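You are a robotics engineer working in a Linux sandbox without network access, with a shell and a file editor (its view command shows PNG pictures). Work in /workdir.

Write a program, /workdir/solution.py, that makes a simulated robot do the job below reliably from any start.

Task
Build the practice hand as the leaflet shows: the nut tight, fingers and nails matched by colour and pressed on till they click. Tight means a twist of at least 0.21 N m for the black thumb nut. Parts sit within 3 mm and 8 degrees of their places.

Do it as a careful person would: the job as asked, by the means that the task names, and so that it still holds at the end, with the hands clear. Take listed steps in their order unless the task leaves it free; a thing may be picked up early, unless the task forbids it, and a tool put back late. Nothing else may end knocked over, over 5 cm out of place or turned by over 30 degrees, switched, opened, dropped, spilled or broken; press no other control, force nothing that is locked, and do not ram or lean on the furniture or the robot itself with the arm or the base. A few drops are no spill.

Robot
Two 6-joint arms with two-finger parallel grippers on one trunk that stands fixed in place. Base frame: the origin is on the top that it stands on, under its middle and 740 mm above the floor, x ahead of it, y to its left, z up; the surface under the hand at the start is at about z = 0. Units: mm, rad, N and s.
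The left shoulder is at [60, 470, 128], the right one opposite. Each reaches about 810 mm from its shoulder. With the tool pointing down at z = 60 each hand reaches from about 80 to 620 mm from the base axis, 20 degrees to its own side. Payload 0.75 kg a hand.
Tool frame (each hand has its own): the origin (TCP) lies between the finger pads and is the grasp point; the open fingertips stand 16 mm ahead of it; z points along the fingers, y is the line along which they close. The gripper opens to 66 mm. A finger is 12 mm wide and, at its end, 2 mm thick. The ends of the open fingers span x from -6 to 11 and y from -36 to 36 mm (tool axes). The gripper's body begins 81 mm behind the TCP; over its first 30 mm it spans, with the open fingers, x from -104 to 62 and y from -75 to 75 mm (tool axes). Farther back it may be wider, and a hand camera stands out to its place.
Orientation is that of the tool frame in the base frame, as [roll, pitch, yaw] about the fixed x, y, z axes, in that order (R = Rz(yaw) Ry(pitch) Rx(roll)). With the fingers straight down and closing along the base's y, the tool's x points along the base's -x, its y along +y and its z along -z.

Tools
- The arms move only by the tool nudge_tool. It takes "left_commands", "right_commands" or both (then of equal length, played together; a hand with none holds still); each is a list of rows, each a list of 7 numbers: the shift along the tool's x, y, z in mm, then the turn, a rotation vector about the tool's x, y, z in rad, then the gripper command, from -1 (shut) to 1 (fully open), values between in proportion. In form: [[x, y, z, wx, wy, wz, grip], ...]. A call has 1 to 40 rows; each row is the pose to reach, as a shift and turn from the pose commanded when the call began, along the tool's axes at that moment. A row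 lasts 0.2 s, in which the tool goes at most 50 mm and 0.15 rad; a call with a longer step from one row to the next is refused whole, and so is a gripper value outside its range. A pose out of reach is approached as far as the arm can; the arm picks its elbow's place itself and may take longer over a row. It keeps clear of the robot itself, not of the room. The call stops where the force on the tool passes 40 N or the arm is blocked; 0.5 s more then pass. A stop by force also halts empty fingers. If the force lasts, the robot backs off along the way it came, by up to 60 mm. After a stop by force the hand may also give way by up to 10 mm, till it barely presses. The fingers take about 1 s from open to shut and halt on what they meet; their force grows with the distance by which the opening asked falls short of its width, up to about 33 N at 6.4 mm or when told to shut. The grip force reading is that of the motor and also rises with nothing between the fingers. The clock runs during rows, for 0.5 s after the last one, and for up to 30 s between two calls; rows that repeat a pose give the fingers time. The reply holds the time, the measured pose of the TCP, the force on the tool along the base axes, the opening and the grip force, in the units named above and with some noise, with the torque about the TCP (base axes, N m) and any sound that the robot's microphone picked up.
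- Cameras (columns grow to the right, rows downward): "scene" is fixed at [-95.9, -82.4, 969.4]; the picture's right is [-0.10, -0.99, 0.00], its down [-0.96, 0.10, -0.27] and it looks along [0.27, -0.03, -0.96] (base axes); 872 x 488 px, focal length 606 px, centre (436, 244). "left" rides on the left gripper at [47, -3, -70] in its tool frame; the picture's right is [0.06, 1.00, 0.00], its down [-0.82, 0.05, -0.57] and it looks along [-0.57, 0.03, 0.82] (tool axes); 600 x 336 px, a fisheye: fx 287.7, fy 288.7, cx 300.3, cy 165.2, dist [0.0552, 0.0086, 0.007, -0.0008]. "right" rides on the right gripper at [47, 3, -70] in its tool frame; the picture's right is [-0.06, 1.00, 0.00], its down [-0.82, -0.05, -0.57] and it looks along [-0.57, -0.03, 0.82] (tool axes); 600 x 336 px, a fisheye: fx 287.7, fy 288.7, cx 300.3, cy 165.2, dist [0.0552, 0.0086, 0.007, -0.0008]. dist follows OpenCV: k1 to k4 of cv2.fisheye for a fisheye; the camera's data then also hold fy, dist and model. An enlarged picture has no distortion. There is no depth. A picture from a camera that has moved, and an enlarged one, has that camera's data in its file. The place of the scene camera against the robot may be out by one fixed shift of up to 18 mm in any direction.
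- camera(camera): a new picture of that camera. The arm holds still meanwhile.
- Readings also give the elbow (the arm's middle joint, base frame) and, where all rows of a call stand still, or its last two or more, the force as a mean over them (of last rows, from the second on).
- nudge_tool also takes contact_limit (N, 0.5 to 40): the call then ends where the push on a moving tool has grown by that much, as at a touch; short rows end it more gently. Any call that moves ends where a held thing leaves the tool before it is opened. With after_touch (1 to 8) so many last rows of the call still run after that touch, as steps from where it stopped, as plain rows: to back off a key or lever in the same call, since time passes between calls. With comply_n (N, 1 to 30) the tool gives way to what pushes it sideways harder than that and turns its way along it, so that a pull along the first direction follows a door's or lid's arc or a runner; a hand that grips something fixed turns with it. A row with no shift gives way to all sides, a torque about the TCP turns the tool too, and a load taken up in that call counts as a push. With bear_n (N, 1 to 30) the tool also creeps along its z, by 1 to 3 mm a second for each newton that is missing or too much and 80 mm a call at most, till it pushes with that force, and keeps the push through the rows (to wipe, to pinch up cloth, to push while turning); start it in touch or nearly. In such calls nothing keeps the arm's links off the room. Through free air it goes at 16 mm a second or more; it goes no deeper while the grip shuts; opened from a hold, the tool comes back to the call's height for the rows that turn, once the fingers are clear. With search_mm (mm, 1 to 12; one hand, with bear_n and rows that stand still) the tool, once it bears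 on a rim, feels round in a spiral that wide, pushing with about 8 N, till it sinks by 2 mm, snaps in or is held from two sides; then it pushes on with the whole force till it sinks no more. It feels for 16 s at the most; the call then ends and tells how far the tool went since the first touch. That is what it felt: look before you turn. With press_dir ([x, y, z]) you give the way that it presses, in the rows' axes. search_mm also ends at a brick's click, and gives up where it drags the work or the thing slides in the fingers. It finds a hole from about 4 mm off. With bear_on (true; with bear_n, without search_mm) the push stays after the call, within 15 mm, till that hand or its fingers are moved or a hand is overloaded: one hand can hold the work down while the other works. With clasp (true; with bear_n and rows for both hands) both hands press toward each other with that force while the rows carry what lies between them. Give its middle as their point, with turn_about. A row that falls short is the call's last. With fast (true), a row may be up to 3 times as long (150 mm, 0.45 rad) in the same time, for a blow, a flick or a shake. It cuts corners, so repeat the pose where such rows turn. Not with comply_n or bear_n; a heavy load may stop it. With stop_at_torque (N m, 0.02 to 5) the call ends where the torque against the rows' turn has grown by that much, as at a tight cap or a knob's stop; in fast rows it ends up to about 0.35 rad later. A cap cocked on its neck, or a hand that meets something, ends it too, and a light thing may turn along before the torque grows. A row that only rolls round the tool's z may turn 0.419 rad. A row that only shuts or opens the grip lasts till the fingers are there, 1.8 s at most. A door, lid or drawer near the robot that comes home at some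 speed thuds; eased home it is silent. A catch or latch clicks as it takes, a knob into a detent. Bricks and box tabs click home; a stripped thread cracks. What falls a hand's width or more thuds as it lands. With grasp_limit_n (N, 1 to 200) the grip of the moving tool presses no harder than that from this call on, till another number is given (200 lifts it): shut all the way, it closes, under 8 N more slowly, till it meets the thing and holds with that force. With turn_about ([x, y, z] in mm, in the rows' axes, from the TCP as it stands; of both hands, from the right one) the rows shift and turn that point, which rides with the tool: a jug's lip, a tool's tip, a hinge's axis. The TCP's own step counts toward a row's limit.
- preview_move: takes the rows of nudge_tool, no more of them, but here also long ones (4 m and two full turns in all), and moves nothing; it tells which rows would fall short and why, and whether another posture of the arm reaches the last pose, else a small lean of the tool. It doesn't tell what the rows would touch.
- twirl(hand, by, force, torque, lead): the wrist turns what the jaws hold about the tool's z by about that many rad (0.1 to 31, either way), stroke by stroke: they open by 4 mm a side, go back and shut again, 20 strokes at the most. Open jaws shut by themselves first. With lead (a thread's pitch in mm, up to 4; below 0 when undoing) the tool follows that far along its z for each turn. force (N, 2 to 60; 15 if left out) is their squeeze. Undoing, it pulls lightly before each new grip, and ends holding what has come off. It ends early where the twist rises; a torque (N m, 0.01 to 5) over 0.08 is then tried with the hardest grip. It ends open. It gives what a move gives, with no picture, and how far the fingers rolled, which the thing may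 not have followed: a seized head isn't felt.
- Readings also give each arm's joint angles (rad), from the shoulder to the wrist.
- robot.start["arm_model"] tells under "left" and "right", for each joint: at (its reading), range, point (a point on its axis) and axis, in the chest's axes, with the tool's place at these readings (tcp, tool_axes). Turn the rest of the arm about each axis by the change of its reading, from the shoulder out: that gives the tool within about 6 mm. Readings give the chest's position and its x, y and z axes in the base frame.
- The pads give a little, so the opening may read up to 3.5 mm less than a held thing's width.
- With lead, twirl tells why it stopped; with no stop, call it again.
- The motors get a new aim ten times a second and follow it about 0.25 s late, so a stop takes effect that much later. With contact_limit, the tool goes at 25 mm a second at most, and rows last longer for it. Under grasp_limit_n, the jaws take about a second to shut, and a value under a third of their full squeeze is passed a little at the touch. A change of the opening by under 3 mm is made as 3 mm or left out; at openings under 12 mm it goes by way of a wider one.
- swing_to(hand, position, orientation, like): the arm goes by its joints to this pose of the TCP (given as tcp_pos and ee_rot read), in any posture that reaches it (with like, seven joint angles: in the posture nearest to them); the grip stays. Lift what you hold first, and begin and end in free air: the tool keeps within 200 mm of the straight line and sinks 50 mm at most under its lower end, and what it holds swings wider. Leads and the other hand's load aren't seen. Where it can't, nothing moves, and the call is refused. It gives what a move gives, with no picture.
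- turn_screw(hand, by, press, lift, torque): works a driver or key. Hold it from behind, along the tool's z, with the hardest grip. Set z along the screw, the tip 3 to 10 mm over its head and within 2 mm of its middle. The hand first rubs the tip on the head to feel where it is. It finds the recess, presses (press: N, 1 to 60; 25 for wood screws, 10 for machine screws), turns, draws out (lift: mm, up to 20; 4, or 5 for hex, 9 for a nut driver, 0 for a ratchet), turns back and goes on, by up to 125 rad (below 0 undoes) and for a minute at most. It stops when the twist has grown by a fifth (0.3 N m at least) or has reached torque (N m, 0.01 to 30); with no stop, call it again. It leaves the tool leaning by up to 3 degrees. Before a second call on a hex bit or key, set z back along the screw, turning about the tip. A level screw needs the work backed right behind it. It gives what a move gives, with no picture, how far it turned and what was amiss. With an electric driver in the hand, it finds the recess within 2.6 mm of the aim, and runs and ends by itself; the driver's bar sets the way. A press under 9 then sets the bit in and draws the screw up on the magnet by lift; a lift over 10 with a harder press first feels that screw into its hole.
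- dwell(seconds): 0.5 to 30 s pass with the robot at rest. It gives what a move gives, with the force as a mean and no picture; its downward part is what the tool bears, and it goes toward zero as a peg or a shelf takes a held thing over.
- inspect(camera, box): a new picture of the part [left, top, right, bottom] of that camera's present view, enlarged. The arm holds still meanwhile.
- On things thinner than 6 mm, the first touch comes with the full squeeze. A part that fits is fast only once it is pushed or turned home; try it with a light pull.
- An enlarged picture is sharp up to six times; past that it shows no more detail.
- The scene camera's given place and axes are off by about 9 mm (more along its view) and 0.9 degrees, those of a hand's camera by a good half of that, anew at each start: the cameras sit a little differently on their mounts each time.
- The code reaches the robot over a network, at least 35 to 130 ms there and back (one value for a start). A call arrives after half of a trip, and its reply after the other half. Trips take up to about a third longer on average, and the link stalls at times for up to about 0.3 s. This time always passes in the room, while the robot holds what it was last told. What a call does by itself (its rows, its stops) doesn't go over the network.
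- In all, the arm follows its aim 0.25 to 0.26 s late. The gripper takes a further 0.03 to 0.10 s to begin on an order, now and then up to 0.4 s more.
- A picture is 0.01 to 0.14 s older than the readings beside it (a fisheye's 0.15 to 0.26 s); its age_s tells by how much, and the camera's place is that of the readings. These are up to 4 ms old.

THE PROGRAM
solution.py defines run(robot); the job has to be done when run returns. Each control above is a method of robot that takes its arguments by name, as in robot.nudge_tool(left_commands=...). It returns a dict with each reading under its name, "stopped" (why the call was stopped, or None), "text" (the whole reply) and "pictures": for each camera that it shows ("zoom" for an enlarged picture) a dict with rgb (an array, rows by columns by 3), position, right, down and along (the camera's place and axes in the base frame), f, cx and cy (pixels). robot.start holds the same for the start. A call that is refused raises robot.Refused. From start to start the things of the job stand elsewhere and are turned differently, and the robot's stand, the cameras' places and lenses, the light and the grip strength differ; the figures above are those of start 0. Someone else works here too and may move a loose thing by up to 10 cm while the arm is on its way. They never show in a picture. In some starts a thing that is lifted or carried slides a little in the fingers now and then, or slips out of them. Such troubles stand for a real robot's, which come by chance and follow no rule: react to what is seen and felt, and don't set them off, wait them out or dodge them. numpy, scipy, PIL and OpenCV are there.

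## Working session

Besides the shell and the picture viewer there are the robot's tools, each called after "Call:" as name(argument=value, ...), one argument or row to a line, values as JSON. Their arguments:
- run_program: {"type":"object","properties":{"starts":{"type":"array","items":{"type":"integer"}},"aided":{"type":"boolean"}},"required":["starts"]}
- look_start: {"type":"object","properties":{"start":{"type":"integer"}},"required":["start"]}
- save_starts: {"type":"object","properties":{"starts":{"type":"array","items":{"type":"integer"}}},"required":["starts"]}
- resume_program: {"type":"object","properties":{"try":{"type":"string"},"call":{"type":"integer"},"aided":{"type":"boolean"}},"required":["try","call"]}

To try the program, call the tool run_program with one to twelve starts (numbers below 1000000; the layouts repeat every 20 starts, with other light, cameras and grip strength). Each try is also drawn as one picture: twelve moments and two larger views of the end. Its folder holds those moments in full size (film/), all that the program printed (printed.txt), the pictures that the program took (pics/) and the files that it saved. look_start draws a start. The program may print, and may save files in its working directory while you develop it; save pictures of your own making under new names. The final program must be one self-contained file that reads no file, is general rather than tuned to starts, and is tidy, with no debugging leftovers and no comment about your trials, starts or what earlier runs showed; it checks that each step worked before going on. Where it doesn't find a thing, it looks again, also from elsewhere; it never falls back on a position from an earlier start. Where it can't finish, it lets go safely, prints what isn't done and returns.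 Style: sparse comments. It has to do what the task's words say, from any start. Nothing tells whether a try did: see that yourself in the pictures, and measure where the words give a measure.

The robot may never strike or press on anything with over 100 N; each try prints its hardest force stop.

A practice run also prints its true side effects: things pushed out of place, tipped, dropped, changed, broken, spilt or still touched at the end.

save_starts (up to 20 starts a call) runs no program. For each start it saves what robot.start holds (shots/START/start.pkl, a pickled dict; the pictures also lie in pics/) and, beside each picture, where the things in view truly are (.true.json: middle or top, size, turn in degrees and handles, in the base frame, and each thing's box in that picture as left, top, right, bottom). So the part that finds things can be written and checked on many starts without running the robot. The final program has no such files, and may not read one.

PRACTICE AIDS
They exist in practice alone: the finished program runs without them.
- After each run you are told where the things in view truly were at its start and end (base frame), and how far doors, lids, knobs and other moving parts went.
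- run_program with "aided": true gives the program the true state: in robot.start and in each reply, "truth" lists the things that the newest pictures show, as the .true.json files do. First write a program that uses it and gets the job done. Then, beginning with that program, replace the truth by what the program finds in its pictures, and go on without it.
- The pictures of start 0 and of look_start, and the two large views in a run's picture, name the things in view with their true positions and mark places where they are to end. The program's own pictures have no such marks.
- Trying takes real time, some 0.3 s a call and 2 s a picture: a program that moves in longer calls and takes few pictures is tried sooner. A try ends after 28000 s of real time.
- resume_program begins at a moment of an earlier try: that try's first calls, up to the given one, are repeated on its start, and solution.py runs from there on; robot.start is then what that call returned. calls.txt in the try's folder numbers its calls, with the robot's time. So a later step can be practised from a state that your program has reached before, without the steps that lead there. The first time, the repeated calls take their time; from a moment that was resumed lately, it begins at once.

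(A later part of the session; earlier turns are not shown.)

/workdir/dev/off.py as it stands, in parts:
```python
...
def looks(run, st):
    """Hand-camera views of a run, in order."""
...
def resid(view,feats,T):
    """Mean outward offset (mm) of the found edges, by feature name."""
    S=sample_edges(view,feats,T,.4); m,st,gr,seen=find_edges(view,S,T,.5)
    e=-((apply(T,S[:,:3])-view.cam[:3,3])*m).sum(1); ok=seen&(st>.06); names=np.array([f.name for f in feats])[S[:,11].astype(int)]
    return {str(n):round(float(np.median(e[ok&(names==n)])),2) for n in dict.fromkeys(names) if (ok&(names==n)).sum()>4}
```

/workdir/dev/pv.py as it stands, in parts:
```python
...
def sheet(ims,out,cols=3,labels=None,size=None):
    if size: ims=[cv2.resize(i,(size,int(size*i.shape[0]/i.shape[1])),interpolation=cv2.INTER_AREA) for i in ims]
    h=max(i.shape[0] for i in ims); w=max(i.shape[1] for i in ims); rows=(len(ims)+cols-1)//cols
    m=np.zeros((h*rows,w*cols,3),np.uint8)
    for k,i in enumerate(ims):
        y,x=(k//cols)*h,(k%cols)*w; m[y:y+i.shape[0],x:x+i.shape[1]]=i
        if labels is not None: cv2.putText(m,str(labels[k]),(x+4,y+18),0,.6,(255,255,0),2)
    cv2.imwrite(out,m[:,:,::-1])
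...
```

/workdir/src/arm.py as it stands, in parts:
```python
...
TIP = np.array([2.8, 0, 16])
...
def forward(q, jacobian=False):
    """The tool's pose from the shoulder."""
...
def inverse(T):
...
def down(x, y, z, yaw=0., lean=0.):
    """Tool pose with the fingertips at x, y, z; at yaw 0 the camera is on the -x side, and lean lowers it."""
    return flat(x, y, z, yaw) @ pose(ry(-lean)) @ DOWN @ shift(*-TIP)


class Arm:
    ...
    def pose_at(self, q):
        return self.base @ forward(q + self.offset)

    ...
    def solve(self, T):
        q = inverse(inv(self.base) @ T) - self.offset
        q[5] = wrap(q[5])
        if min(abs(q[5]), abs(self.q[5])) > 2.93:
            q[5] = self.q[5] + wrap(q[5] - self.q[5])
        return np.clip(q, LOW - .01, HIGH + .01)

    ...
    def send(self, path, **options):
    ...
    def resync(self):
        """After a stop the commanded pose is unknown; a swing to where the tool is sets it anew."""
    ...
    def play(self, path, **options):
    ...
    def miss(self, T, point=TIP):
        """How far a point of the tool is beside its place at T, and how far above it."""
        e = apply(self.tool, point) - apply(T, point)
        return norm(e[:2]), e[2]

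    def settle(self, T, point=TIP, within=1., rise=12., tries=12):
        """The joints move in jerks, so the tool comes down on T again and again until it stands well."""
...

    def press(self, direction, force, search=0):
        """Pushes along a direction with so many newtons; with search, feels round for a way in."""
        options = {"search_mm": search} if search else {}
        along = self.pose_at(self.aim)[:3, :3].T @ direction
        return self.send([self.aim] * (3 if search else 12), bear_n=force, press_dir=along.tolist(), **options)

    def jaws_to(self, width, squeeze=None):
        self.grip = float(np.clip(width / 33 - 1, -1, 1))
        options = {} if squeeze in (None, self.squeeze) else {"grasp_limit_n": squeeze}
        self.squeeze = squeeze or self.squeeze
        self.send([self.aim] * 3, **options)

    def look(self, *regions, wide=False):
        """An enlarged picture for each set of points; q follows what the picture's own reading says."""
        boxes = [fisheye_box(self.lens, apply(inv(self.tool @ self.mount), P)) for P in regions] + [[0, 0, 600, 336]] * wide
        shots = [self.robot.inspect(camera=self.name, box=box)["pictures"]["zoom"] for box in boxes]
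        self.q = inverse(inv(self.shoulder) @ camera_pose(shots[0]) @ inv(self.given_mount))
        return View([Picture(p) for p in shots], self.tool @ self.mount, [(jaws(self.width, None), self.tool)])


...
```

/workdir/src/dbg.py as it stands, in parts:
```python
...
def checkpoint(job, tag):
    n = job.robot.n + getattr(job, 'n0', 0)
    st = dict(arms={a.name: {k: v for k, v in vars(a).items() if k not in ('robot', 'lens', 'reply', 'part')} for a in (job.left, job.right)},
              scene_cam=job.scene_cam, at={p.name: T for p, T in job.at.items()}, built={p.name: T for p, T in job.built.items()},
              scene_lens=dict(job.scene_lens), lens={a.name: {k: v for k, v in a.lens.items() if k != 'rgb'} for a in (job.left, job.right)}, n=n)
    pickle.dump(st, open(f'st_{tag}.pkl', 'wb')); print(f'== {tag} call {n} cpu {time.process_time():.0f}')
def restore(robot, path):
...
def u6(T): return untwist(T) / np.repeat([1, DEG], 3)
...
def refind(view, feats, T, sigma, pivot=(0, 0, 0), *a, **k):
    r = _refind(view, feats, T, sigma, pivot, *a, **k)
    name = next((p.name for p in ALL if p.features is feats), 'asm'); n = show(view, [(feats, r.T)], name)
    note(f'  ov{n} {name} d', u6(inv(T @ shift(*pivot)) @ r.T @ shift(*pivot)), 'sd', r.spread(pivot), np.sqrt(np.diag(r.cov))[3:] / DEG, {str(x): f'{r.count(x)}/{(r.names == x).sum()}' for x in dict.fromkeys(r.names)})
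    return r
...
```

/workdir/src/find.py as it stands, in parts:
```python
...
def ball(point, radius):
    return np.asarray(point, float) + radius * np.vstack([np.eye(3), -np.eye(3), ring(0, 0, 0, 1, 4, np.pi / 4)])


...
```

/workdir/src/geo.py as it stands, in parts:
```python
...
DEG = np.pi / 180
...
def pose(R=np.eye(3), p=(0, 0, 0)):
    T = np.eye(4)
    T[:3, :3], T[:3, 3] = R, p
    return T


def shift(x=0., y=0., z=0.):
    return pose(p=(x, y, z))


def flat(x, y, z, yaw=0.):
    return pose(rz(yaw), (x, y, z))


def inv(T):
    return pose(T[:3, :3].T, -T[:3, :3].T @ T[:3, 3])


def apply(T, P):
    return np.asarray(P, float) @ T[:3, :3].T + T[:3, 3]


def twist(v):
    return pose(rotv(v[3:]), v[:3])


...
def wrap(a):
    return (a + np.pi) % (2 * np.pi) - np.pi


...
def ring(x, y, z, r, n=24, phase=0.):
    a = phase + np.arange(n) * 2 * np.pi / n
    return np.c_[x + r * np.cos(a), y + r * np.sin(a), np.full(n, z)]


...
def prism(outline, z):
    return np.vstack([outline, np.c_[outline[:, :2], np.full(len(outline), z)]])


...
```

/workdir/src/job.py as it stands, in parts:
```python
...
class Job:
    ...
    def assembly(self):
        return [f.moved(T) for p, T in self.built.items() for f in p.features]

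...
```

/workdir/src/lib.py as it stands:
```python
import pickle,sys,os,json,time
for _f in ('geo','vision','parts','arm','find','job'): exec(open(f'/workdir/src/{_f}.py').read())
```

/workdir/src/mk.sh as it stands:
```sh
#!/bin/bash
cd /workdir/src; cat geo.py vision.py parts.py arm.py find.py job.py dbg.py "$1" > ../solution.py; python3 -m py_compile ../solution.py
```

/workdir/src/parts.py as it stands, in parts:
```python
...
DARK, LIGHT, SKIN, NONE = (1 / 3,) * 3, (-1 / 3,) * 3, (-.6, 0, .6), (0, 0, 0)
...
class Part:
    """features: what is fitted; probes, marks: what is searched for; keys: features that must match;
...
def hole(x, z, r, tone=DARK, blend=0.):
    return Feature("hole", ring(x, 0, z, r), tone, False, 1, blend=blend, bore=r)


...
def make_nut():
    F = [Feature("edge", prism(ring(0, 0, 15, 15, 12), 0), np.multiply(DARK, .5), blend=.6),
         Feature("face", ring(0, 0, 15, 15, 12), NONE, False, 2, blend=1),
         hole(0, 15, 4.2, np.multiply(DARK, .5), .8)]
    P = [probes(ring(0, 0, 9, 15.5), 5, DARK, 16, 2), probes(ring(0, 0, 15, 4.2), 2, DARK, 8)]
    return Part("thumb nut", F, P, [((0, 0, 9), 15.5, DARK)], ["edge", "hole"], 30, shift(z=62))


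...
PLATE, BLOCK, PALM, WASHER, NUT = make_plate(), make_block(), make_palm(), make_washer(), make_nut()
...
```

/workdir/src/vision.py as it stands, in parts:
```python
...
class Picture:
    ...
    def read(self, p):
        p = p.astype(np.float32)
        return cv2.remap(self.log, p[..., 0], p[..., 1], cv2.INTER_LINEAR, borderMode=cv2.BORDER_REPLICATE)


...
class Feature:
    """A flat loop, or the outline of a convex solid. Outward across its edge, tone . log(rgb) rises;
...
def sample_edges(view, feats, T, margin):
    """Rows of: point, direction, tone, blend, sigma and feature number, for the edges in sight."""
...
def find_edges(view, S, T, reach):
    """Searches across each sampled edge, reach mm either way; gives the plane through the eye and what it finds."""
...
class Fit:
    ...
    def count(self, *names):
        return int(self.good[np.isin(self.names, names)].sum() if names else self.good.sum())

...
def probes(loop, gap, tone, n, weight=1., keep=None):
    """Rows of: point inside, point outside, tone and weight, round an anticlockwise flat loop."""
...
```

View /workdir/v/a.png

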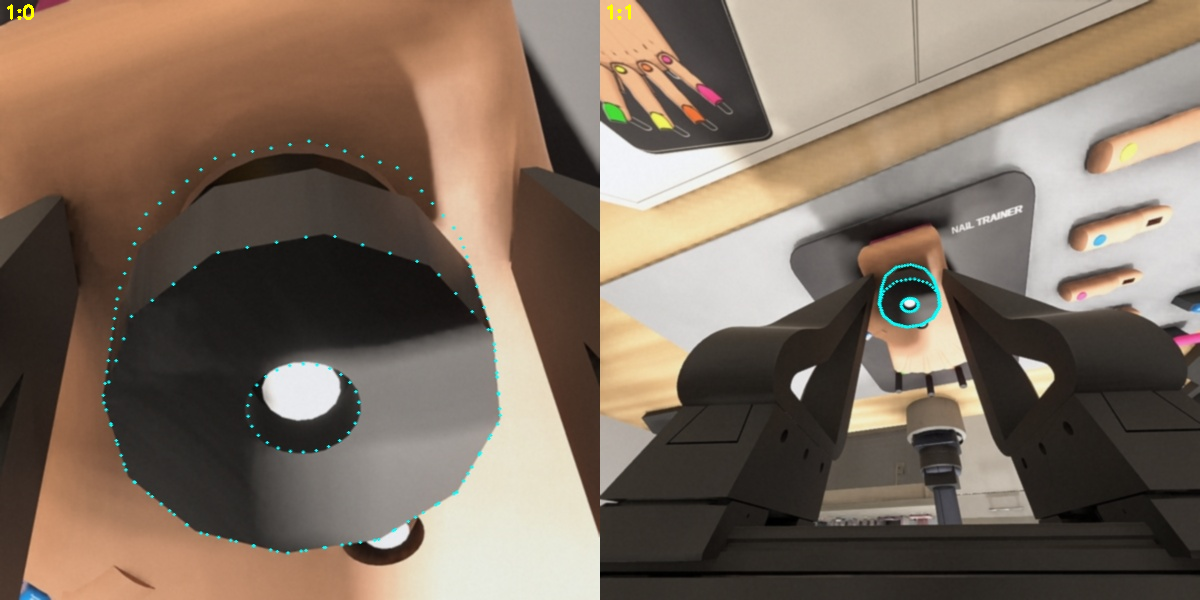

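```bash
cd /workdir/dev; cat pv.py | head -30; cat > n1.py <<'EOF'
exec(open('/workdir/dev/off.py').read())
from pv import sheet
V,S=looks('022_start9','022_start9/st_on.pkl'); V2,_=looks('023_start9','022_start9/st_on.pkl')
R=[v for v in V if v['side']=='right' and v['call']>150]+V2
print([v['call'] for v in R])
ims=[v['pics'][0]['rgb'] for v in R]
ims=[np.clip(255*(i/255.)**.55,0,255).astype(np.uint8) for i in ims]
sheet(ims,'/workdir/v/a.png',4,[str(v['call']) for v in R],400)
EOF
python3 n1.py
```

```text
import pickle,sys,numpy as np,cv2
def sheet(ims,out,cols=3,labels=None,size=None):
    if size: ims=[cv2.resize(i,(size,int(size*i.shape[0]/i.shape[1])),interpolation=cv2.INTER_AREA) for i in ims]
    h=max(i.shape[0] for i in ims); w=max(i.shape[1] for i in ims); rows=(len(ims)+cols-1)//cols
    m=np.zeros((h*rows,w*cols,3),np.uint8)
    for k,i in enumerate(ims):
        y,x=(k//cols)*h,(k%cols)*w; m[y:y+i.shape[0],x:x+i.shape[1]]=i
        if labels is not None: cv2.putText(m,str(labels[k]),(x+4,y+18),0,.6,(255,255,0),2)
    cv2.imwrite(out,m[:,:,::-1])
if __name__=='__main__':
    P=pickle.load(open(sys.argv[1],'rb')); idx=eval(sys.argv[2])
    sheet([P[i]['rgb'] for i in idx],'/workdir/v/a.png',int(sys.argv[3]),list(idx),int(sys.argv[4]) if len(sys.argv)>4 else None)
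[156, 159, 168, 171, 177, 188, 15]
```

View /workdir/v/a.png

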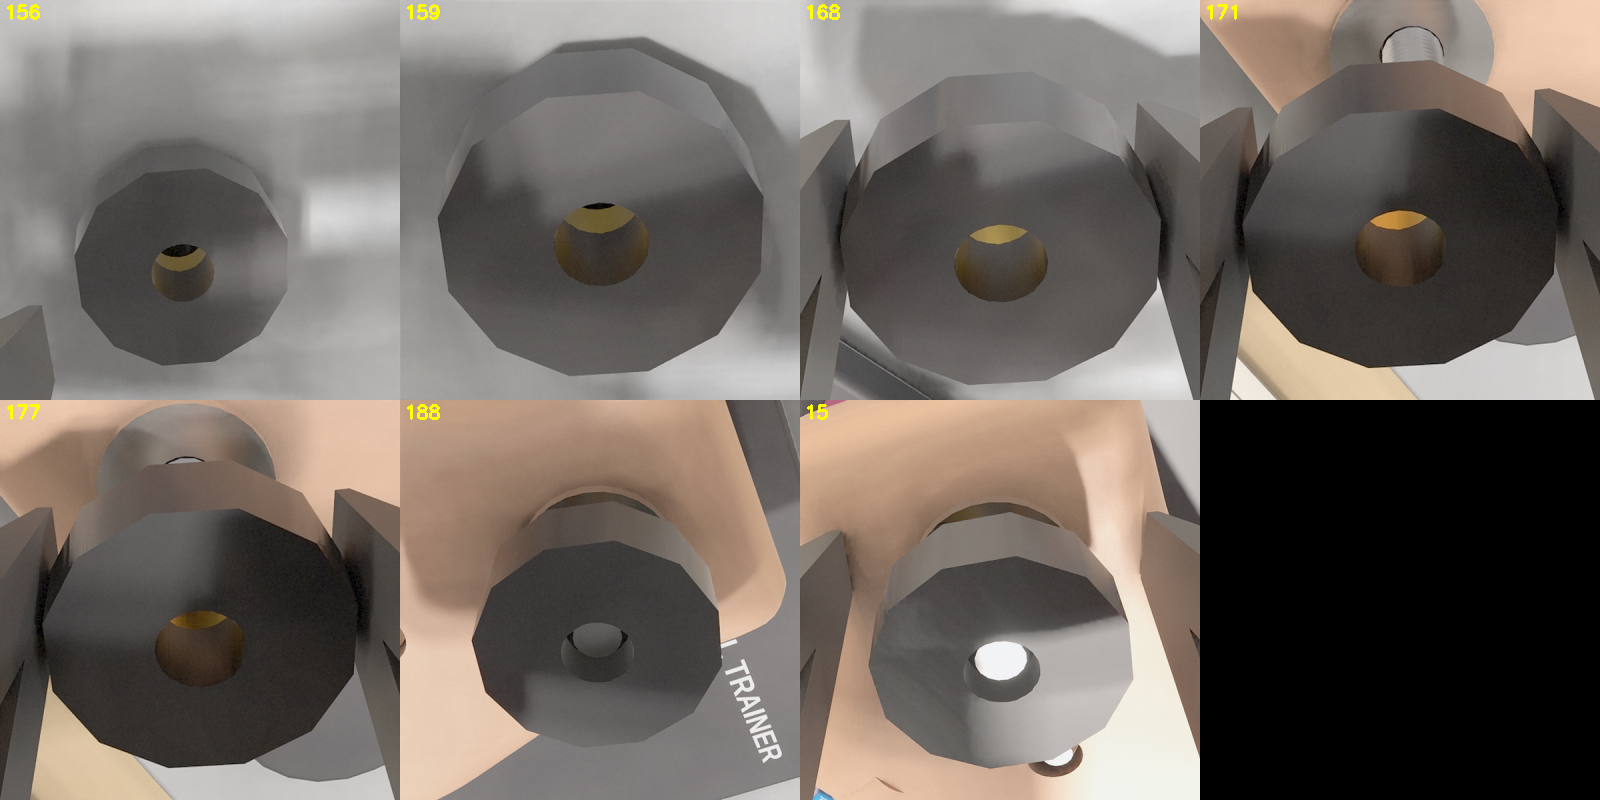

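```bash
cd /workdir/dev; cat > n2.py <<'EOF'
exec(open('/workdir/dev/off.py').read())
V,S=looks('022_start9','022_start9/st_on.pkl'); V2,_=looks('023_start9','022_start9/st_on.pkl')
R=[v for v in V if v['side']=='right' and v['call']>150]+V2
held,home=pickle.load(open('/workdir/runs/022_start9/held.pkl','rb'))
for v in R:
    c=v['call']
    T=S['at']['thumb nut'] if c in(156,159) else v['tool']@held if c in (168,171,177) else S['at']['plate']@shift(z=7)@home
    best=max((refind(v['view'],NUT.features[1:],T@flat(0,0,0,a*DEG),(1,1,3,1,1,5),(0,0,15)) for a in (0,10,20)),key=Fit.count)
    out=[]
    for z in np.arange(0,6.1,.5):
        f=[Feature("edge", prism(ring(0, 0, 15, 15, 12), z), NONE, blend=1, keep=lambda P:P[:,2]<z+.1)]
        s=sample_edges(v['view'],f,best.T,.4); m,st,gr,seen=find_edges(v['view'],s,best.T,.4)
        e=((apply(best.T,s[:,:3])-v['view'].cam[:3,3])*m).sum(1)
        out.append(int(((st>.05)&(abs(e)<.12)).sum()))
    print(c,best.count(),apply(best.T,(0,0,15)),resid(v['view'],NUT.features,best.T),out)
EOF
python3 n2.py; python3 - <<'EOF'
import json,glob
for s in (0,5,18,9):
    f=glob.glob(f'/workdir/shots/{s}/pics/*scene*.true.json')[0]
    J=json.load(open(f)); J=J if isinstance(J,list) else J.get('things',J)
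    for t in J:
        if 'nut' in t['name'] or 'washer' in t['name'] or (s==0 and ('nail' in t['name'] or 'finger' in t['name'] or 'thumb' in t['name'])): print(s,{k:v for k,v in t.items() if k!='box'})
EOF
```

```text
156 72 [157.97 101.66  23.88] {'edge': -0.02, 'face': -0.01, 'hole': 0.11} [1, 4, 4, 9, 8, 6, 7, 7, 6, 20, 21, 9, 7]
159 71 [158.1  101.99  23.72] {'edge': -0.01, 'face': -0.01, 'hole': 0.12} [4, 0, 0, 0, 4, 3, 1, 1, 6, 11, 21, 9, 4]
168 55 [158.68 101.01  42.47] {'edge': -0.02, 'face': -0.01, 'hole': 0.12} [0, 0, 0, 0, 0, 0, 0, 0, 1, 6, 19, 7, 2]
171 58 [316.52 -30.44 109.77] {'edge': -0.0, 'face': -0.01, 'hole': 0.12} [0, 0, 0, 0, 1, 1, 1, 1, 3, 10, 23, 7, 0]
177 58 [313.43 -27.17  98.02] {'edge': -0.01, 'face': -0.01, 'hole': 0.12} [1, 0, 0, 0, 0, 0, 0, 0, 2, 8, 18, 7, 1]
188 68 [313.6  -28.38  84.83] {'edge': -0.01, 'face': -0.01, 'hole': 0.1} [3, 4, 3, 3, 7, 7, 5, 5, 4, 10, 20, 7, 2]
15 69 [312.91 -28.11  83.77] {'edge': -0.02, 'face': -0.02, 'hole': 0.1} [2, 1, 1, 3, 7, 4, 1, 6, 9, 11, 25, 10, 0]
0 {'name': 'wrist washer', 'centre': [235.0, 95.0, 17.0], 'size': [22.0, 22.0, 2.0], 'yaw': -90.0, 'tilt': 0, 'foot_top_z': [16.0, 18.0]}
0 {'name': 'black thumb nut', 'centre': [165.0, 95.0, 16.0], 'size': [30.0, 30.0, 15.0], 'yaw': -90.0, 'tilt': 0, 'foot_top_z': [8.0, 23.0]}
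0 {'name': 'practice thumb', 'centre': [287.0, -197.0, 16.0], 'size': [57.0, 45.0, 16.0], 'yaw': 58.0, 'tilt': 0, 'foot_top_z': [8.0, 25.0]}
0 {'name': 'index finger', 'centre': [131.0, -205.0, 16.0], 'size': [44.0, 73.0, 16.0], 'yaw': 24.0, 'tilt': 0, 'foot_top_z': [8.0, 25.0]}
0 {'name': 'middle finger', 'centre': [340.0, -210.0, 16.0], 'size': [28.0, 83.0, 16.0], 'yaw': 8.0, 'tilt': 0, 'foot_top_z': [8.0, 25.0]}
0 {'name': 'ring finger', 'centre': [183.0, -207.0, 16.0], 'size': [26.0, 77.0, 16.0], 'yaw': -8.0, 'tilt': 0, 'foot_top_z': [8.0, 25.0]}
0 {'name': 'little finger', 'centre': [235.0, -198.0, 16.0], 'size': [37.0, 59.0, 16.0], 'yaw': -24.0, 'tilt': 0, 'foot_top_z': [8.0, 25.0]}
0 {'name': 'blue false nail', 'centre': [184.0, -302.0, 22.0], 'size': [31.0, 25.0, 12.0], 'yaw': 58.0, 'tilt': 0, 'foot_top_z': [16.0, 28.0]}
0 {'name': 'green false nail', 'centre': [338.0, -302.0, 22.0], 'size': [23.0, 31.0, 12.0], 'yaw': 24.0, 'tilt': 0, 'foot_top_z': [16.0, 28.0]}
0 {'name': 'yellow false nail', 'centre': [235.0, -301.0, 22.0], 'size': [18.0, 31.0, 12.0], 'yaw': 8.0, 'tilt': 0, 'foot_top_z': [16.0, 28.0]}
0 {'name': 'orange false nail', 'centre': [288.0, -301.0, 22.0], 'size': [18.0, 31.0, 12.0], 'yaw': -8.0, 'tilt': 0, 'foot_top_z': [16.0, 28.0]}
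0 {'name': 'pink false nail', 'centre': [132.0, -302.0, 22.0], 'size': [23.0, 31.0, 12.0], 'yaw': -24.0, 'tilt': 0, 'foot_top_z': [16.0, 28.0]}
5 {'name': 'wrist washer', 'centre': [235.0, 95.0, 17.0], 'size': [22.0, 22.0, 2.0], 'yaw': -90.0, 'tilt': 0, 'foot_top_z': [16.0, 18.0]}
5 {'name': 'black thumb nut', 'centre': [85.0, 91.0, 10.0], 'size': [30.0, 30.0, 15.0], 'yaw': 29.0, 'tilt': 35, 'foot_top_z': [-7.0, 28.0]}
18 {'name': 'wrist washer', 'centre': [246.0, 81.0, 17.0], 'size': [22.0, 22.0, 2.0], 'yaw': -90.0, 'tilt': 0, 'foot_top_z': [16.0, 18.0]}
18 {'name': 'black thumb nut', 'centre': [98.0, 82.0, 11.0], 'size': [30.0, 30.0, 15.0], 'yaw': 90.0, 'tilt': 38, 'foot_top_z': [-4.0, 27.0]}
9 {'name': 'wrist washer', 'centre': [233.0, 94.0, 17.0], 'size': [22.0, 22.0, 2.0], 'yaw': -90.0, 'tilt': 0, 'foot_top_z': [16.0, 18.0]}
9 {'name': 'black thumb nut', 'centre': [163.0, 93.0, 16.0], 'size': [30.0, 30.0, 15.0], 'yaw': -90.0, 'tilt': 0, 'foot_top_z': [8.0, 23.0]}
```

```bash
cd /workdir/src; python3 - <<'EOF'
s=open('parts.py').read()
s=s.replace('''    F = [Feature("edge", prism(ring(0, 0, 15, 15, 12), 0), np.multiply(DARK, .5), blend=.6),
         Feature("face", ring(0, 0, 15, 15, 12), NONE, False, 2, blend=1),
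         hole(0, 15, 4.2, np.multiply(DARK, .5), .8)]
    P = [probes(ring(0, 0, 9, 15.5), 5, DARK, 16, 2), probes(ring(0, 0, 15, 4.2), 2, DARK, 8)]
    return Part("thumb nut", F, P, [((0, 0, 9), 15.5, DARK)], ["edge", "hole"], 30, shift(z=62))''','''    F = [Feature("edge", prism(ring(0, 0, 15, 15, 12), 5), np.multiply(DARK, .5), blend=.6),
         Feature("face", ring(0, 0, 15, 15, 12), NONE, False, 2, blend=1),
         hole(0, 15, 4.3, np.multiply(DARK, .5), .8), Feature("hub", prism(ring(0, 0, 5, 8, 12), 0))]
    P = [probes(ring(0, 0, 10.5, 15.3), 5, DARK, 16, 2), probes(ring(0, 0, 15, 4.3), 2, DARK, 8)]
    return Part("thumb nut", F, P, [((0, 0, 10.5), 15.3, DARK)], ["edge", "hole"], 30, shift(z=62))''')
open('parts.py','w').write(s)
s=open('arm.py').read()
s=s.replace('''    def press(self''','''    def rest(self):
        """Takes the lead out of the command, so that friction holds every joint where it is."""
        self.play([self.q + self.slack.mean(0)] * 2)

    def roll(self, angle, step, drop=0., **options):
        """Turns the wrist to a joint angle, going drop mm down on the way."""
        goal = self.solve(shift(z=-drop) @ self.pose_at(self.aim)) if drop else self.aim
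        path = np.linspace(self.aim, np.r_[goal[:5], angle], int(abs(angle - self.aim[5]) / step) + 2)[1:]
        return all(not self.send(path[k:k + 40], **options)["stopped"] for k in range(0, len(path), 40))

    def press(self''')
open('arm.py','w').write(s)
EOF
cat > t_nut.py <<'EOF'
def test(robot):
    job = restore(robot, '/workdir/runs/022_start9/st_on.pkl'); arm = job.right
    held, home = pickle.load(open('/workdir/runs/022_start9/held.pkl','rb'))
    def state(tag):
        print(tag, 'e', apply(inv(job.at[PLATE] @ NUT.home) @ arm.tool, (0,0,16)), 'q5', round(arm.q[5],3), 'lag', round(arm.aim[5]-arm.q[5],3), 'F', arm.force, 'M', arm.torque[2], 'w', arm.width)
    arm.rest(); arm.jaws_to(0, 12); state('grip')
    height = 7.5
    for k in range(11):
        drop = (2.88 - arm.q[5]) / 2 / np.pi * 1.25; q5 = arm.q[5]
        ok = arm.roll(2.88, .1, drop, stop_at_torque=.12); state(f'stroke{k}')
        height -= (arm.q[5] - q5) / 2 / np.pi * 1.25
        if not ok: break
        arm.jaws_to(40)
        arm.roll(-2.88, .4)
        q = arm.solve(job.at[PLATE] @ NUT.home @ down(-TIP[0], 0, height + 6.5)); T = arm.pose_at(np.r_[q[:5], -2.88])
        side, up = arm.miss(T)
        if side > .9 or abs(up) > 2:
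            arm.settle(T, within=.6); arm.rest()
        state(f' open {height:.1f}')
        arm.jaws_to(0)
    checkpoint(job, 'snug')
    view = arm.look(ball(apply(job.at[PLATE], (0,0,75)), 25), wide=True)
    r = refind(view, NUT.features, job.at[PLATE] @ home, (1,1,3,2,2,20))
EOF
./mk.sh t_nut.py
```

```text
(no output)
```

Call:
resume_program(
  try="022_start9",
  call=185,
)

```text
start 9: the program ran to its end; ended at 505 s after 45 calls; force stops 0; side effects: ph nut is still touched; picture: runs/024_start9/film.png
truly, at the start (base frame, mm): black trainer plate middle [231.0, -41.0, 44.0], turned -90.0 degrees; pink wrist block middle [110.0, 251.0, 18.0], turned -155.0 degrees; practice palm middle [275.0, 179.0, 19.0], turned -90.0 degrees; wrist washer middle [233.0, 94.0, 17.0], turned -90.0 degrees; black thumb nut middle [163.0, 93.0, 16.0], turned -90.0 degrees; practice thumb middle [287.0, -198.0, 16.0], turned 58.0 degrees; index finger middle [131.0, -207.0, 16.0], turned 24.0 degrees; middle finger middle [340.0, -211.0, 16.0], turned 8.0 degrees; ring finger middle [183.0, -209.0, 16.0], turned -8.0 degrees; little finger middle [235.0, -200.0, 16.0], turned -24.0 degrees; blue false nail middle [185.0, -304.0, 22.0], turned 58.0 degrees; green false nail middle [339.0, -302.0, 22.0], turned 24.0 degrees; yellow false nail middle [235.0, -302.0, 22.0], turned 8.0 degrees; orange false nail middle [288.0, -301.0, 22.0], turned -8.0 degrees; pink false nail middle [133.0, -304.0, 22.0], turned -24.0 degrees; teal face towel middle [375.0, 419.0, 22.0], its own corners [[468.0, 492.0, 5.0], [379.0, 391.0, 3.0], [439.0, 387.0, 14.0], [277.0, 532.0, 3.0]], 24% lying open
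truly, at the end (base frame, mm): black trainer plate middle [232.0, -41.0, 44.0], turned -90.0 degrees; pink wrist block middle [298.0, -41.0, 28.0], turned 90.0 degrees; practice palm middle [265.0, -32.0, 49.0], turned -90.0 degrees; wrist washer middle [316.0, -40.0, 61.0], turned -91.0 degrees; black thumb nut middle [316.0, -40.0, 69.0], turned 21.0 degrees; practice thumb middle [287.0, -198.0, 16.0], turned 58.0 degrees; index finger middle [132.0, -207.0, 16.0], turned 24.0 degrees; middle finger middle [340.0, -210.0, 16.0], turned 8.0 degrees; ring finger middle [183.0, -208.0, 16.0], turned -8.0 degrees; little finger middle [235.0, -199.0, 16.0], turned -24.0 degrees; blue false nail middle [185.0, -304.0, 22.0], turned 58.0 degrees; green false nail middle [339.0, -302.0, 22.0], turned 24.0 degrees; yellow false nail middle [236.0, -302.0, 22.0], turned 8.0 degrees; orange false nail middle [289.0, -301.0, 22.0], turned -8.0 degrees; pink false nail middle [133.0, -303.0, 22.0], turned -24.0 degrees; hand parts board middle [234.0, -41.0, 11.0], turned -90.0 degrees
grip e [-0.09 -0.56 10.03] q5 0.017 lag -0.002 F [ 7.44 10.7   3.71] M 0.02 w 29.2
stroke0 e [-0.09 -0.37  9.83] q5 2.872 lag 0.008 F [ 0.9  1.6 -2.3] M 0.09 w 29.2
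 open 6.9 e [ 0.36 -0.57 15.3 ] q5 -2.882 lag 0.001 F [1.1 0.5 0.4] M -0.03 w 40.3
stroke1 e [-0.13  0.37 14.32] q5 2.873 lag 0.007 F [2.5 3.7 1.6] M 0.05 w 28.1
 open 5.8 e [ 0.5   0.68 14.22] q5 -2.867 lag -0.013 F [ 0.1  0.7 -0.6] M 0.01 w 40.0
stroke2 e [ 0.13  0.39 12.71] q5 2.872 lag 0.008 F [4.7 7.3 3.9] M 0.05 w 27.4
 open 4.6 e [ 0.02  0.6  12.22] q5 -2.867 lag -0.013 F [-0.2  0.9 -0.2] M -0.03 w 40.3
stroke3 e [ 0.05  1.32 11.52] q5 2.872 lag 0.008 F [-4.1 -6.  -0.5] M 0.04 w 27.4
 open 3.5 e [-0.01 -0.18 11.49] q5 -2.866 lag -0.014 F [ 0.2  1.2 -0.2] M -0.02 w 40.3
stroke4 e [ 0.46  0.92 10.52] q5 2.872 lag 0.008 F [-0.5  1.3 -0.7] M 0.06 w 27.7
 open 2.4 e [ 0.35  0.29 10.31] q5 -2.865 lag -0.015 F [2.5 3.7 1.3] M -0.02 w 39.6
stroke5 e [-0.06  0.27  9.1 ] q5 2.87 lag 0.01 F [3.1 4.8 3. ] M 0.06 w 29.2
 open 1.2 e [ 0.24 -0.04  9.1 ] q5 -2.868 lag -0.012 F [ 0.1 -1.   0.6] M 0.03 w 40.3
stroke6 e [-0.16  0.48  8.1 ] q5 2.875 lag 0.005 F [2.4 5.3 1.4] M 0.04 w 28.4
 open 0.1 e [ 0.07 -1.03  6.97] q5 -2.879 lag -0.002 F [ -6.7 -11.4  -3.9] M 0.01 w 40.3
STOP 43 nudge_tool stopped in row 9 (right hand): the torque grew by the amount asked; the commanded pose is now the measured one
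stroke7 e [ 0.72 -0.47  6.99] q5 -2.068 lag -0.001 F [-3.  -5.3  0. ] M -0.19 w 27.4
== snug call 228 cpu 1
```

```bash
cd /workdir/runs/024_start9; tail -5 calls.txt; tail -2 notes.txt | cut -c1-300; cd /workdir/src; cat > t_nut2.py <<'EOF'
def test(robot):
    job = restore(robot, '/workdir/runs/024_start9/st_snug.pkl'); arm = job.right
    def state(tag):
        print(tag, 'e', apply(inv(job.at[PLATE] @ NUT.home) @ arm.tool, (0,0,16)), 'q5', round(arm.q[5],4), 'lag', round(arm.aim[5]-arm.q[5],4), 'M', arm.torque[2], 'w', arm.width)
    def plate():
        view = arm.look(ball(apply(job.at[PLATE], (0,0,75)), 25), wide=True)
        r = refind(view, job.assembly(), job.at[PLATE], (2,2,1.5,.4,.4,2)); print('plate', u6(inv(job.at[PLATE]) @ r.T))
    arm.jaws_to(40, 200); arm.resync(); plate()
    arm.jaws_to(0); state('grip')
    for k in range(24):
        arm.play([arm.aim + [0,0,0,0,0,.012]] * 3); state(k)
        if arm.torque[2] > .5: break
    arm.play([np.r_[arm.aim[:5], arm.q[5]]] * 3); state('relaxed')
    arm.jaws_to(40); plate()
EOF
./mk.sh t_nut2.py
```

```text
226 498.1 s nudge_tool
227 500.4 s nudge_tool
228 504.6 s nudge_tool
229 504.7 s inspect
230 504.8 s inspect
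  settle True 2 [0.63 0.02] [-0.04  0.02 -0.13] slack [[-1, -33, -17, -2, 1, -4], [4, -3, -6, 4, 9, 1]]
  ov1 thumb nut d [-0.2   0.73  0.79 -0.32  0.2   5.99] sd [0.15 0.12 0.18] [0.39 0.39 0.67] {'edge': '43/47', 'face': '32/32', 'hole': '11/26'}
```

Call:
resume_program(
  try="024_start9",
  call=228,
)

```text
start 9: the program ran to its end; ended at 543 s after 33 calls; force stops 0; side effects: none; picture: runs/025_start9/film.png
truly, at the start (base frame, mm): black trainer plate middle [231.0, -41.0, 44.0], turned -90.0 degrees; pink wrist block middle [110.0, 251.0, 18.0], turned -155.0 degrees; practice palm middle [275.0, 179.0, 19.0], turned -90.0 degrees; wrist washer middle [233.0, 94.0, 17.0], turned -90.0 degrees; black thumb nut middle [163.0, 93.0, 16.0], turned -90.0 degrees; practice thumb middle [287.0, -198.0, 16.0], turned 58.0 degrees; index finger middle [131.0, -207.0, 16.0], turned 24.0 degrees; middle finger middle [340.0, -211.0, 16.0], turned 8.0 degrees; ring finger middle [183.0, -209.0, 16.0], turned -8.0 degrees; little finger middle [235.0, -200.0, 16.0], turned -24.0 degrees; blue false nail middle [185.0, -304.0, 22.0], turned 58.0 degrees; green false nail middle [339.0, -302.0, 22.0], turned 24.0 degrees; yellow false nail middle [235.0, -302.0, 22.0], turned 8.0 degrees; orange false nail middle [288.0, -301.0, 22.0], turned -8.0 degrees; pink false nail middle [133.0, -304.0, 22.0], turned -24.0 degrees; teal face towel middle [375.0, 419.0, 22.0], its own corners [[468.0, 492.0, 5.0], [379.0, 391.0, 3.0], [439.0, 387.0, 14.0], [277.0, 532.0, 3.0]], 24% lying open
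truly, at the end (base frame, mm): black trainer plate middle [232.0, -41.0, 44.0], turned -90.0 degrees; pink wrist block middle [298.0, -41.0, 28.0], turned 90.0 degrees; practice palm middle [265.0, -32.0, 49.0], turned -90.0 degrees; wrist washer middle [316.0, -40.0, 61.0], turned -91.0 degrees; black thumb nut middle [316.0, -40.0, 69.0], turned 8.0 degrees; practice thumb middle [287.0, -198.0, 16.0], turned 58.0 degrees; index finger middle [132.0, -207.0, 16.0], turned 24.0 degrees; middle finger middle [340.0, -210.0, 16.0], turned 8.0 degrees; ring finger middle [183.0, -208.0, 16.0], turned -8.0 degrees; little finger middle [235.0, -199.0, 16.0], turned -24.0 degrees; blue false nail middle [185.0, -303.0, 22.0], turned 58.0 degrees; yellow false nail middle [236.0, -301.0, 22.0], turned 8.0 degrees; orange false nail middle [289.0, -301.0, 22.0], turned -8.0 degrees; pink false nail middle [133.0, -303.0, 22.0], turned -24.0 degrees; hand parts board middle [234.0, -41.0, 11.0], turned -90.0 degrees; leaflet middle [496.0, -76.0, 133.0], turned -91.0 degrees
plate [ 0.66 -0.74 -0.31 -0.21  0.12  0.1 ]
grip e [ 0.06 -0.5   7.99] q5 -2.0684 lag -0.001 M 0.02 w 26.6
0 e [-0.05 -0.53  7.98] q5 -2.0657 lag 0.0083 M 0.12 w 26.6
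1 e [-0.03 -0.43  7.97] q5 -2.0576 lag 0.0122 M 0.15 w 26.6
2 e [-0.03 -0.43  7.97] q5 -2.0547 lag 0.0213 M 0.18 w 26.6
3 e [-0.01 -0.44  7.97] q5 -2.0349 lag 0.0134 M 0.13 w 26.6
4 e [-0.01 -0.42  7.97] q5 -2.0263 lag 0.0168 M 0.25 w 26.6
5 e [-0.02 -0.44  7.97] q5 -2.0122 lag 0.0148 M 0.2 w 26.6
6 e [-0.02 -0.43  7.97] q5 -2.0016 lag 0.0162 M 0.19 w 26.6
7 e [-0.04 -0.41  7.98] q5 -1.9926 lag 0.0192 M 0.21 w 26.6
8 e [-0.02 -0.41  7.98] q5 -1.9796 lag 0.0182 M 0.21 w 26.6
9 e [ 0.08 -0.42  7.98] q5 -1.9719 lag 0.0225 M 0.29 w 26.6
10 e [ 0.01 -0.47  7.96] q5 -1.9483 lag 0.0109 M 0.2 w 26.6
11 e [ 0.09 -0.43  7.97] q5 -1.9422 lag 0.0168 M 0.27 w 26.6
12 e [ 0.06 -0.42  7.98] q5 -1.9365 lag 0.0231 M 0.25 w 26.6
13 e [ 0.1  -0.35  7.96] q5 -1.9132 lag 0.0117 M 0.27 w 26.6
14 e [ 0.1  -0.34  7.97] q5 -1.9084 lag 0.019 M 0.31 w 26.6
15 e [ 0.07 -0.43  7.97] q5 -1.9038 lag 0.0264 M 0.29 w 26.6
16 e [ 0.08 -0.43  7.87] q5 -1.8865 lag 0.0211 M 0.26 w 26.6
17 e [ 0.09 -0.44  7.97] q5 -1.8741 lag 0.0207 M 0.35 w 26.6
18 e [ 0.09 -0.41  7.88] q5 -1.8586 lag 0.0172 M 0.29 w 26.6
19 e [ 0.09 -0.31  7.88] q5 -1.8556 lag 0.0262 M 0.36 w 26.6
20 e [ 0.09 -0.36  7.96] q5 -1.8393 lag 0.0219 M 0.36 w 26.6
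21 e [ 0.09 -0.32  7.98] q5 -1.8304 lag 0.025 M 0.39 w 26.6
22 e [ 0.08 -0.32  7.98] q5 -1.8205 lag 0.0271 M 0.4 w 26.6
23 e [ 0.05 -0.31  7.98] q5 -1.8129 lag 0.0315 M 0.4 w 26.6
relaxed e [ 0.1  -0.33  7.97] q5 -1.8085 lag -0.0044 M 0.05 w 26.6
plate [ 0.09 -0.08  0.32 -0.49 -0.08  0.17]
```

```bash
cd /workdir/src; cat > t_nut2.py <<'EOF'
def test(robot):
    job = restore(robot, '/workdir/runs/024_start9/st_snug.pkl'); arm = job.right
    def plate():
        view = arm.look(ball(apply(job.at[PLATE], (0,0,75)), 25), wide=True)
        r = refind(view, job.assembly(), job.at[PLATE], (2,2,1.5,.4,.4,4)); print('plate', u6(inv(job.at[PLATE]) @ r.T))
    arm.jaws_to(40, 200); arm.resync()
    arm.jaws_to(0); out = []
    for k in range(40):
        arm.play([arm.aim + [0,0,0,0,0,.035]] * 3); out.append((round(arm.q[5],3), round(arm.aim[5]-arm.q[5],3), arm.torque[2], arm.width))
        if arm.torque[2] > 1.3: break
    print(' '.join('%.2f/%.3f/%.2f/%.0f' % o for o in out))
    arm.play([np.r_[arm.aim[:5], arm.q[5]]] * 3)
    arm.jaws_to(40); plate()
EOF
./mk.sh t_nut2.py
```

```text
(no output)
```

Call:
resume_program(
  try="024_start9",
  call=228,
)

```text
start 9: the program ran to its end; ended at 561 s after 47 calls; force stops 0; side effects: none; picture: runs/026_start9/film.png
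truly, at the start (base frame, mm): black trainer plate middle [231.0, -41.0, 44.0], turned -90.0 degrees; pink wrist block middle [110.0, 251.0, 18.0], turned -155.0 degrees; practice palm middle [275.0, 179.0, 19.0], turned -90.0 degrees; wrist washer middle [233.0, 94.0, 17.0], turned -90.0 degrees; black thumb nut middle [163.0, 93.0, 16.0], turned -90.0 degrees; practice thumb middle [287.0, -198.0, 16.0], turned 58.0 degrees; index finger middle [131.0, -207.0, 16.0], turned 24.0 degrees; middle finger middle [340.0, -211.0, 16.0], turned 8.0 degrees; ring finger middle [183.0, -209.0, 16.0], turned -8.0 degrees; little finger middle [235.0, -200.0, 16.0], turned -24.0 degrees; blue false nail middle [185.0, -304.0, 22.0], turned 58.0 degrees; green false nail middle [339.0, -302.0, 22.0], turned 24.0 degrees; yellow false nail middle [235.0, -302.0, 22.0], turned 8.0 degrees; orange false nail middle [288.0, -301.0, 22.0], turned -8.0 degrees; pink false nail middle [133.0, -304.0, 22.0], turned -24.0 degrees; teal face towel middle [375.0, 419.0, 22.0], its own corners [[468.0, 492.0, 5.0], [379.0, 391.0, 3.0], [439.0, 387.0, 14.0], [277.0, 532.0, 3.0]], 24% lying open
truly, at the end (base frame, mm): black trainer plate middle [232.0, -39.0, 44.0], turned -89.0 degrees; pink wrist block middle [299.0, -39.0, 28.0], turned 90.0 degrees; practice palm middle [266.0, -31.0, 49.0], turned -89.0 degrees; wrist washer middle [317.0, -38.0, 61.0], turned -91.0 degrees; black thumb nut middle [317.0, -38.0, 69.0], turned -1.0 degrees; practice thumb middle [287.0, -197.0, 16.0], turned 58.0 degrees; index finger middle [132.0, -206.0, 16.0], turned 24.0 degrees; middle finger middle [340.0, -209.0, 16.0], turned 8.0 degrees; ring finger middle [183.0, -208.0, 16.0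], turned -8.0 degrees; little finger middle [235.0, -199.0, 16.0], turned -24.0 degrees; blue false nail middle [185.0, -303.0, 22.0], turned 58.0 degrees; yellow false nail middle [236.0, -301.0, 22.0], turned 8.0 degrees; orange false nail middle [289.0, -300.0, 22.0], turned -8.0 degrees; pink false nail middle [133.0, -303.0, 22.0], turned -24.0 degrees; hand parts board middle [234.0, -40.0, 11.0], turned -90.0 degrees; leaflet middle [496.0, -76.0, 133.0], turned -91.0 degrees
-2.05/0.013/0.22/27 -2.02/0.016/0.21/27 -1.98/0.014/0.21/27 -1.95/0.020/0.23/27 -1.91/0.019/0.27/27 -1.89/0.026/0.33/27 -1.85/0.025/0.37/27 -1.82/0.030/0.40/27 -1.79/0.032/0.43/27 -1.75/0.032/0.35/27 -1.72/0.037/0.44/27 -1.68/0.031/0.46/27 -1.65/0.037/0.52/27 -1.62/0.038/0.53/27 -1.58/0.034/0.53/27 -1.54/0.034/0.55/27 -1.51/0.034/0.52/28 -1.48/0.040/0.60/28 -1.44/0.039/0.52/28 -1.40/0.033/0.53/28 -1.37/0.033/0.52/28 -1.33/0.028/0.46/28 -1.27/0.009/0.16/28 -1.25/0.019/0.31/28 -1.20/0.004/0.11/27 -1.17/0.014/0.18/27 -1.13/0.010/0.14/27 -1.10/0.016/0.28/27 -1.07/0.018/0.28/27 -1.04/0.020/0.32/26 -1.00/0.020/0.35/26 -0.97/0.024/0.40/26 -0.94/0.028/0.48/26 -0.89/0.010/0.23/26 -0.87/0.024/0.38/26 -0.84/0.029/0.43/26 -0.81/0.031/0.51/26 -0.76/0.018/0.34/24 -0.72/0.021/0.36/24 -0.69/0.020/0.41/23
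plate [ 0.75  1.9  -0.43  0.14  0.15  0.19]
```

```bash
cd /workdir/dev; cat > k1.py <<'EOF'
exec(open('/workdir/dev/off.py').read())
rows=[]
for run in ('022_start9','024_start9'):
    L=pickle.load(open(f'/workdir/runs/{run}/log.pkl','rb'))
    for s,sg in (('left',1),('right',-1)):
        sh=shift(60,470*sg,128); aim=None
        for n,k,r in L:
            if not isinstance(r,dict) or s+'_tcp_pos' not in r: continue
            q=inverse(inv(sh)@pose(Rot.from_euler('xyz',r[s+'_ee_rot']).as_matrix(),r[s+'_tcp_pos']))
            if n=='swing_to' and k['hand']==s: aim=inv(sh)@pose(Rot.from_euler('xyz',k['orientation']).as_matrix(),k['position'])
            elif n=='nudge_tool' and s+'_commands' in k and aim is not None:
                aim=None if r['stopped'] else aim@twist(np.array(k[s+'_commands'][-1][:6]))
                if aim is not None:
                    J=forward(q,True); F=np.array(r.get(s+'_mean force',r[s+'_force'])); M=np.array(r[s+'_torque'])
                    rows.append(np.r_[sg,wrap(inverse(aim)-q),J[:3].T@F/1000+J[3:].T@M])
            elif n=='twirl': aim=None
R=np.array(rows)
for sg in (1,-1):
    A=R[R[:,0]==sg]
    for j in range(6):
        x,y=A[:,1+j],A[:,7+j]; p=np.polyfit(x,y,1); print(sg,j,len(x),p,np.corrcoef(x,y)[0,1].round(2),np.ptp(x).round(3))
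EOF
python3 k1.py
```

```text
1 0 89 [-85.62  -0.22] -0.39 0.013
1 1 89 [-128.66   -2.91] -0.71 0.062
1 2 89 [-251.     -1.98] -0.73 0.038
1 3 89 [8.13 0.15] 0.14 0.018
1 4 89 [46.59 -0.42] 0.19 0.023
1 5 89 [-1.87 -0.01] -0.25 0.023
-1 0 32 [-101.26   -0.06] -0.61 0.011
-1 1 32 [-85.49  -2.58] -0.44 0.067
-1 2 32 [-74.38  -1.48] -0.18 0.044
-1 3 32 [-37.78   0.01] -0.49 0.01
-1 4 32 [-72.36  -0.31] -0.19 0.023
-1 5 32 [-1.99  0.01] -0.26 0.015
```

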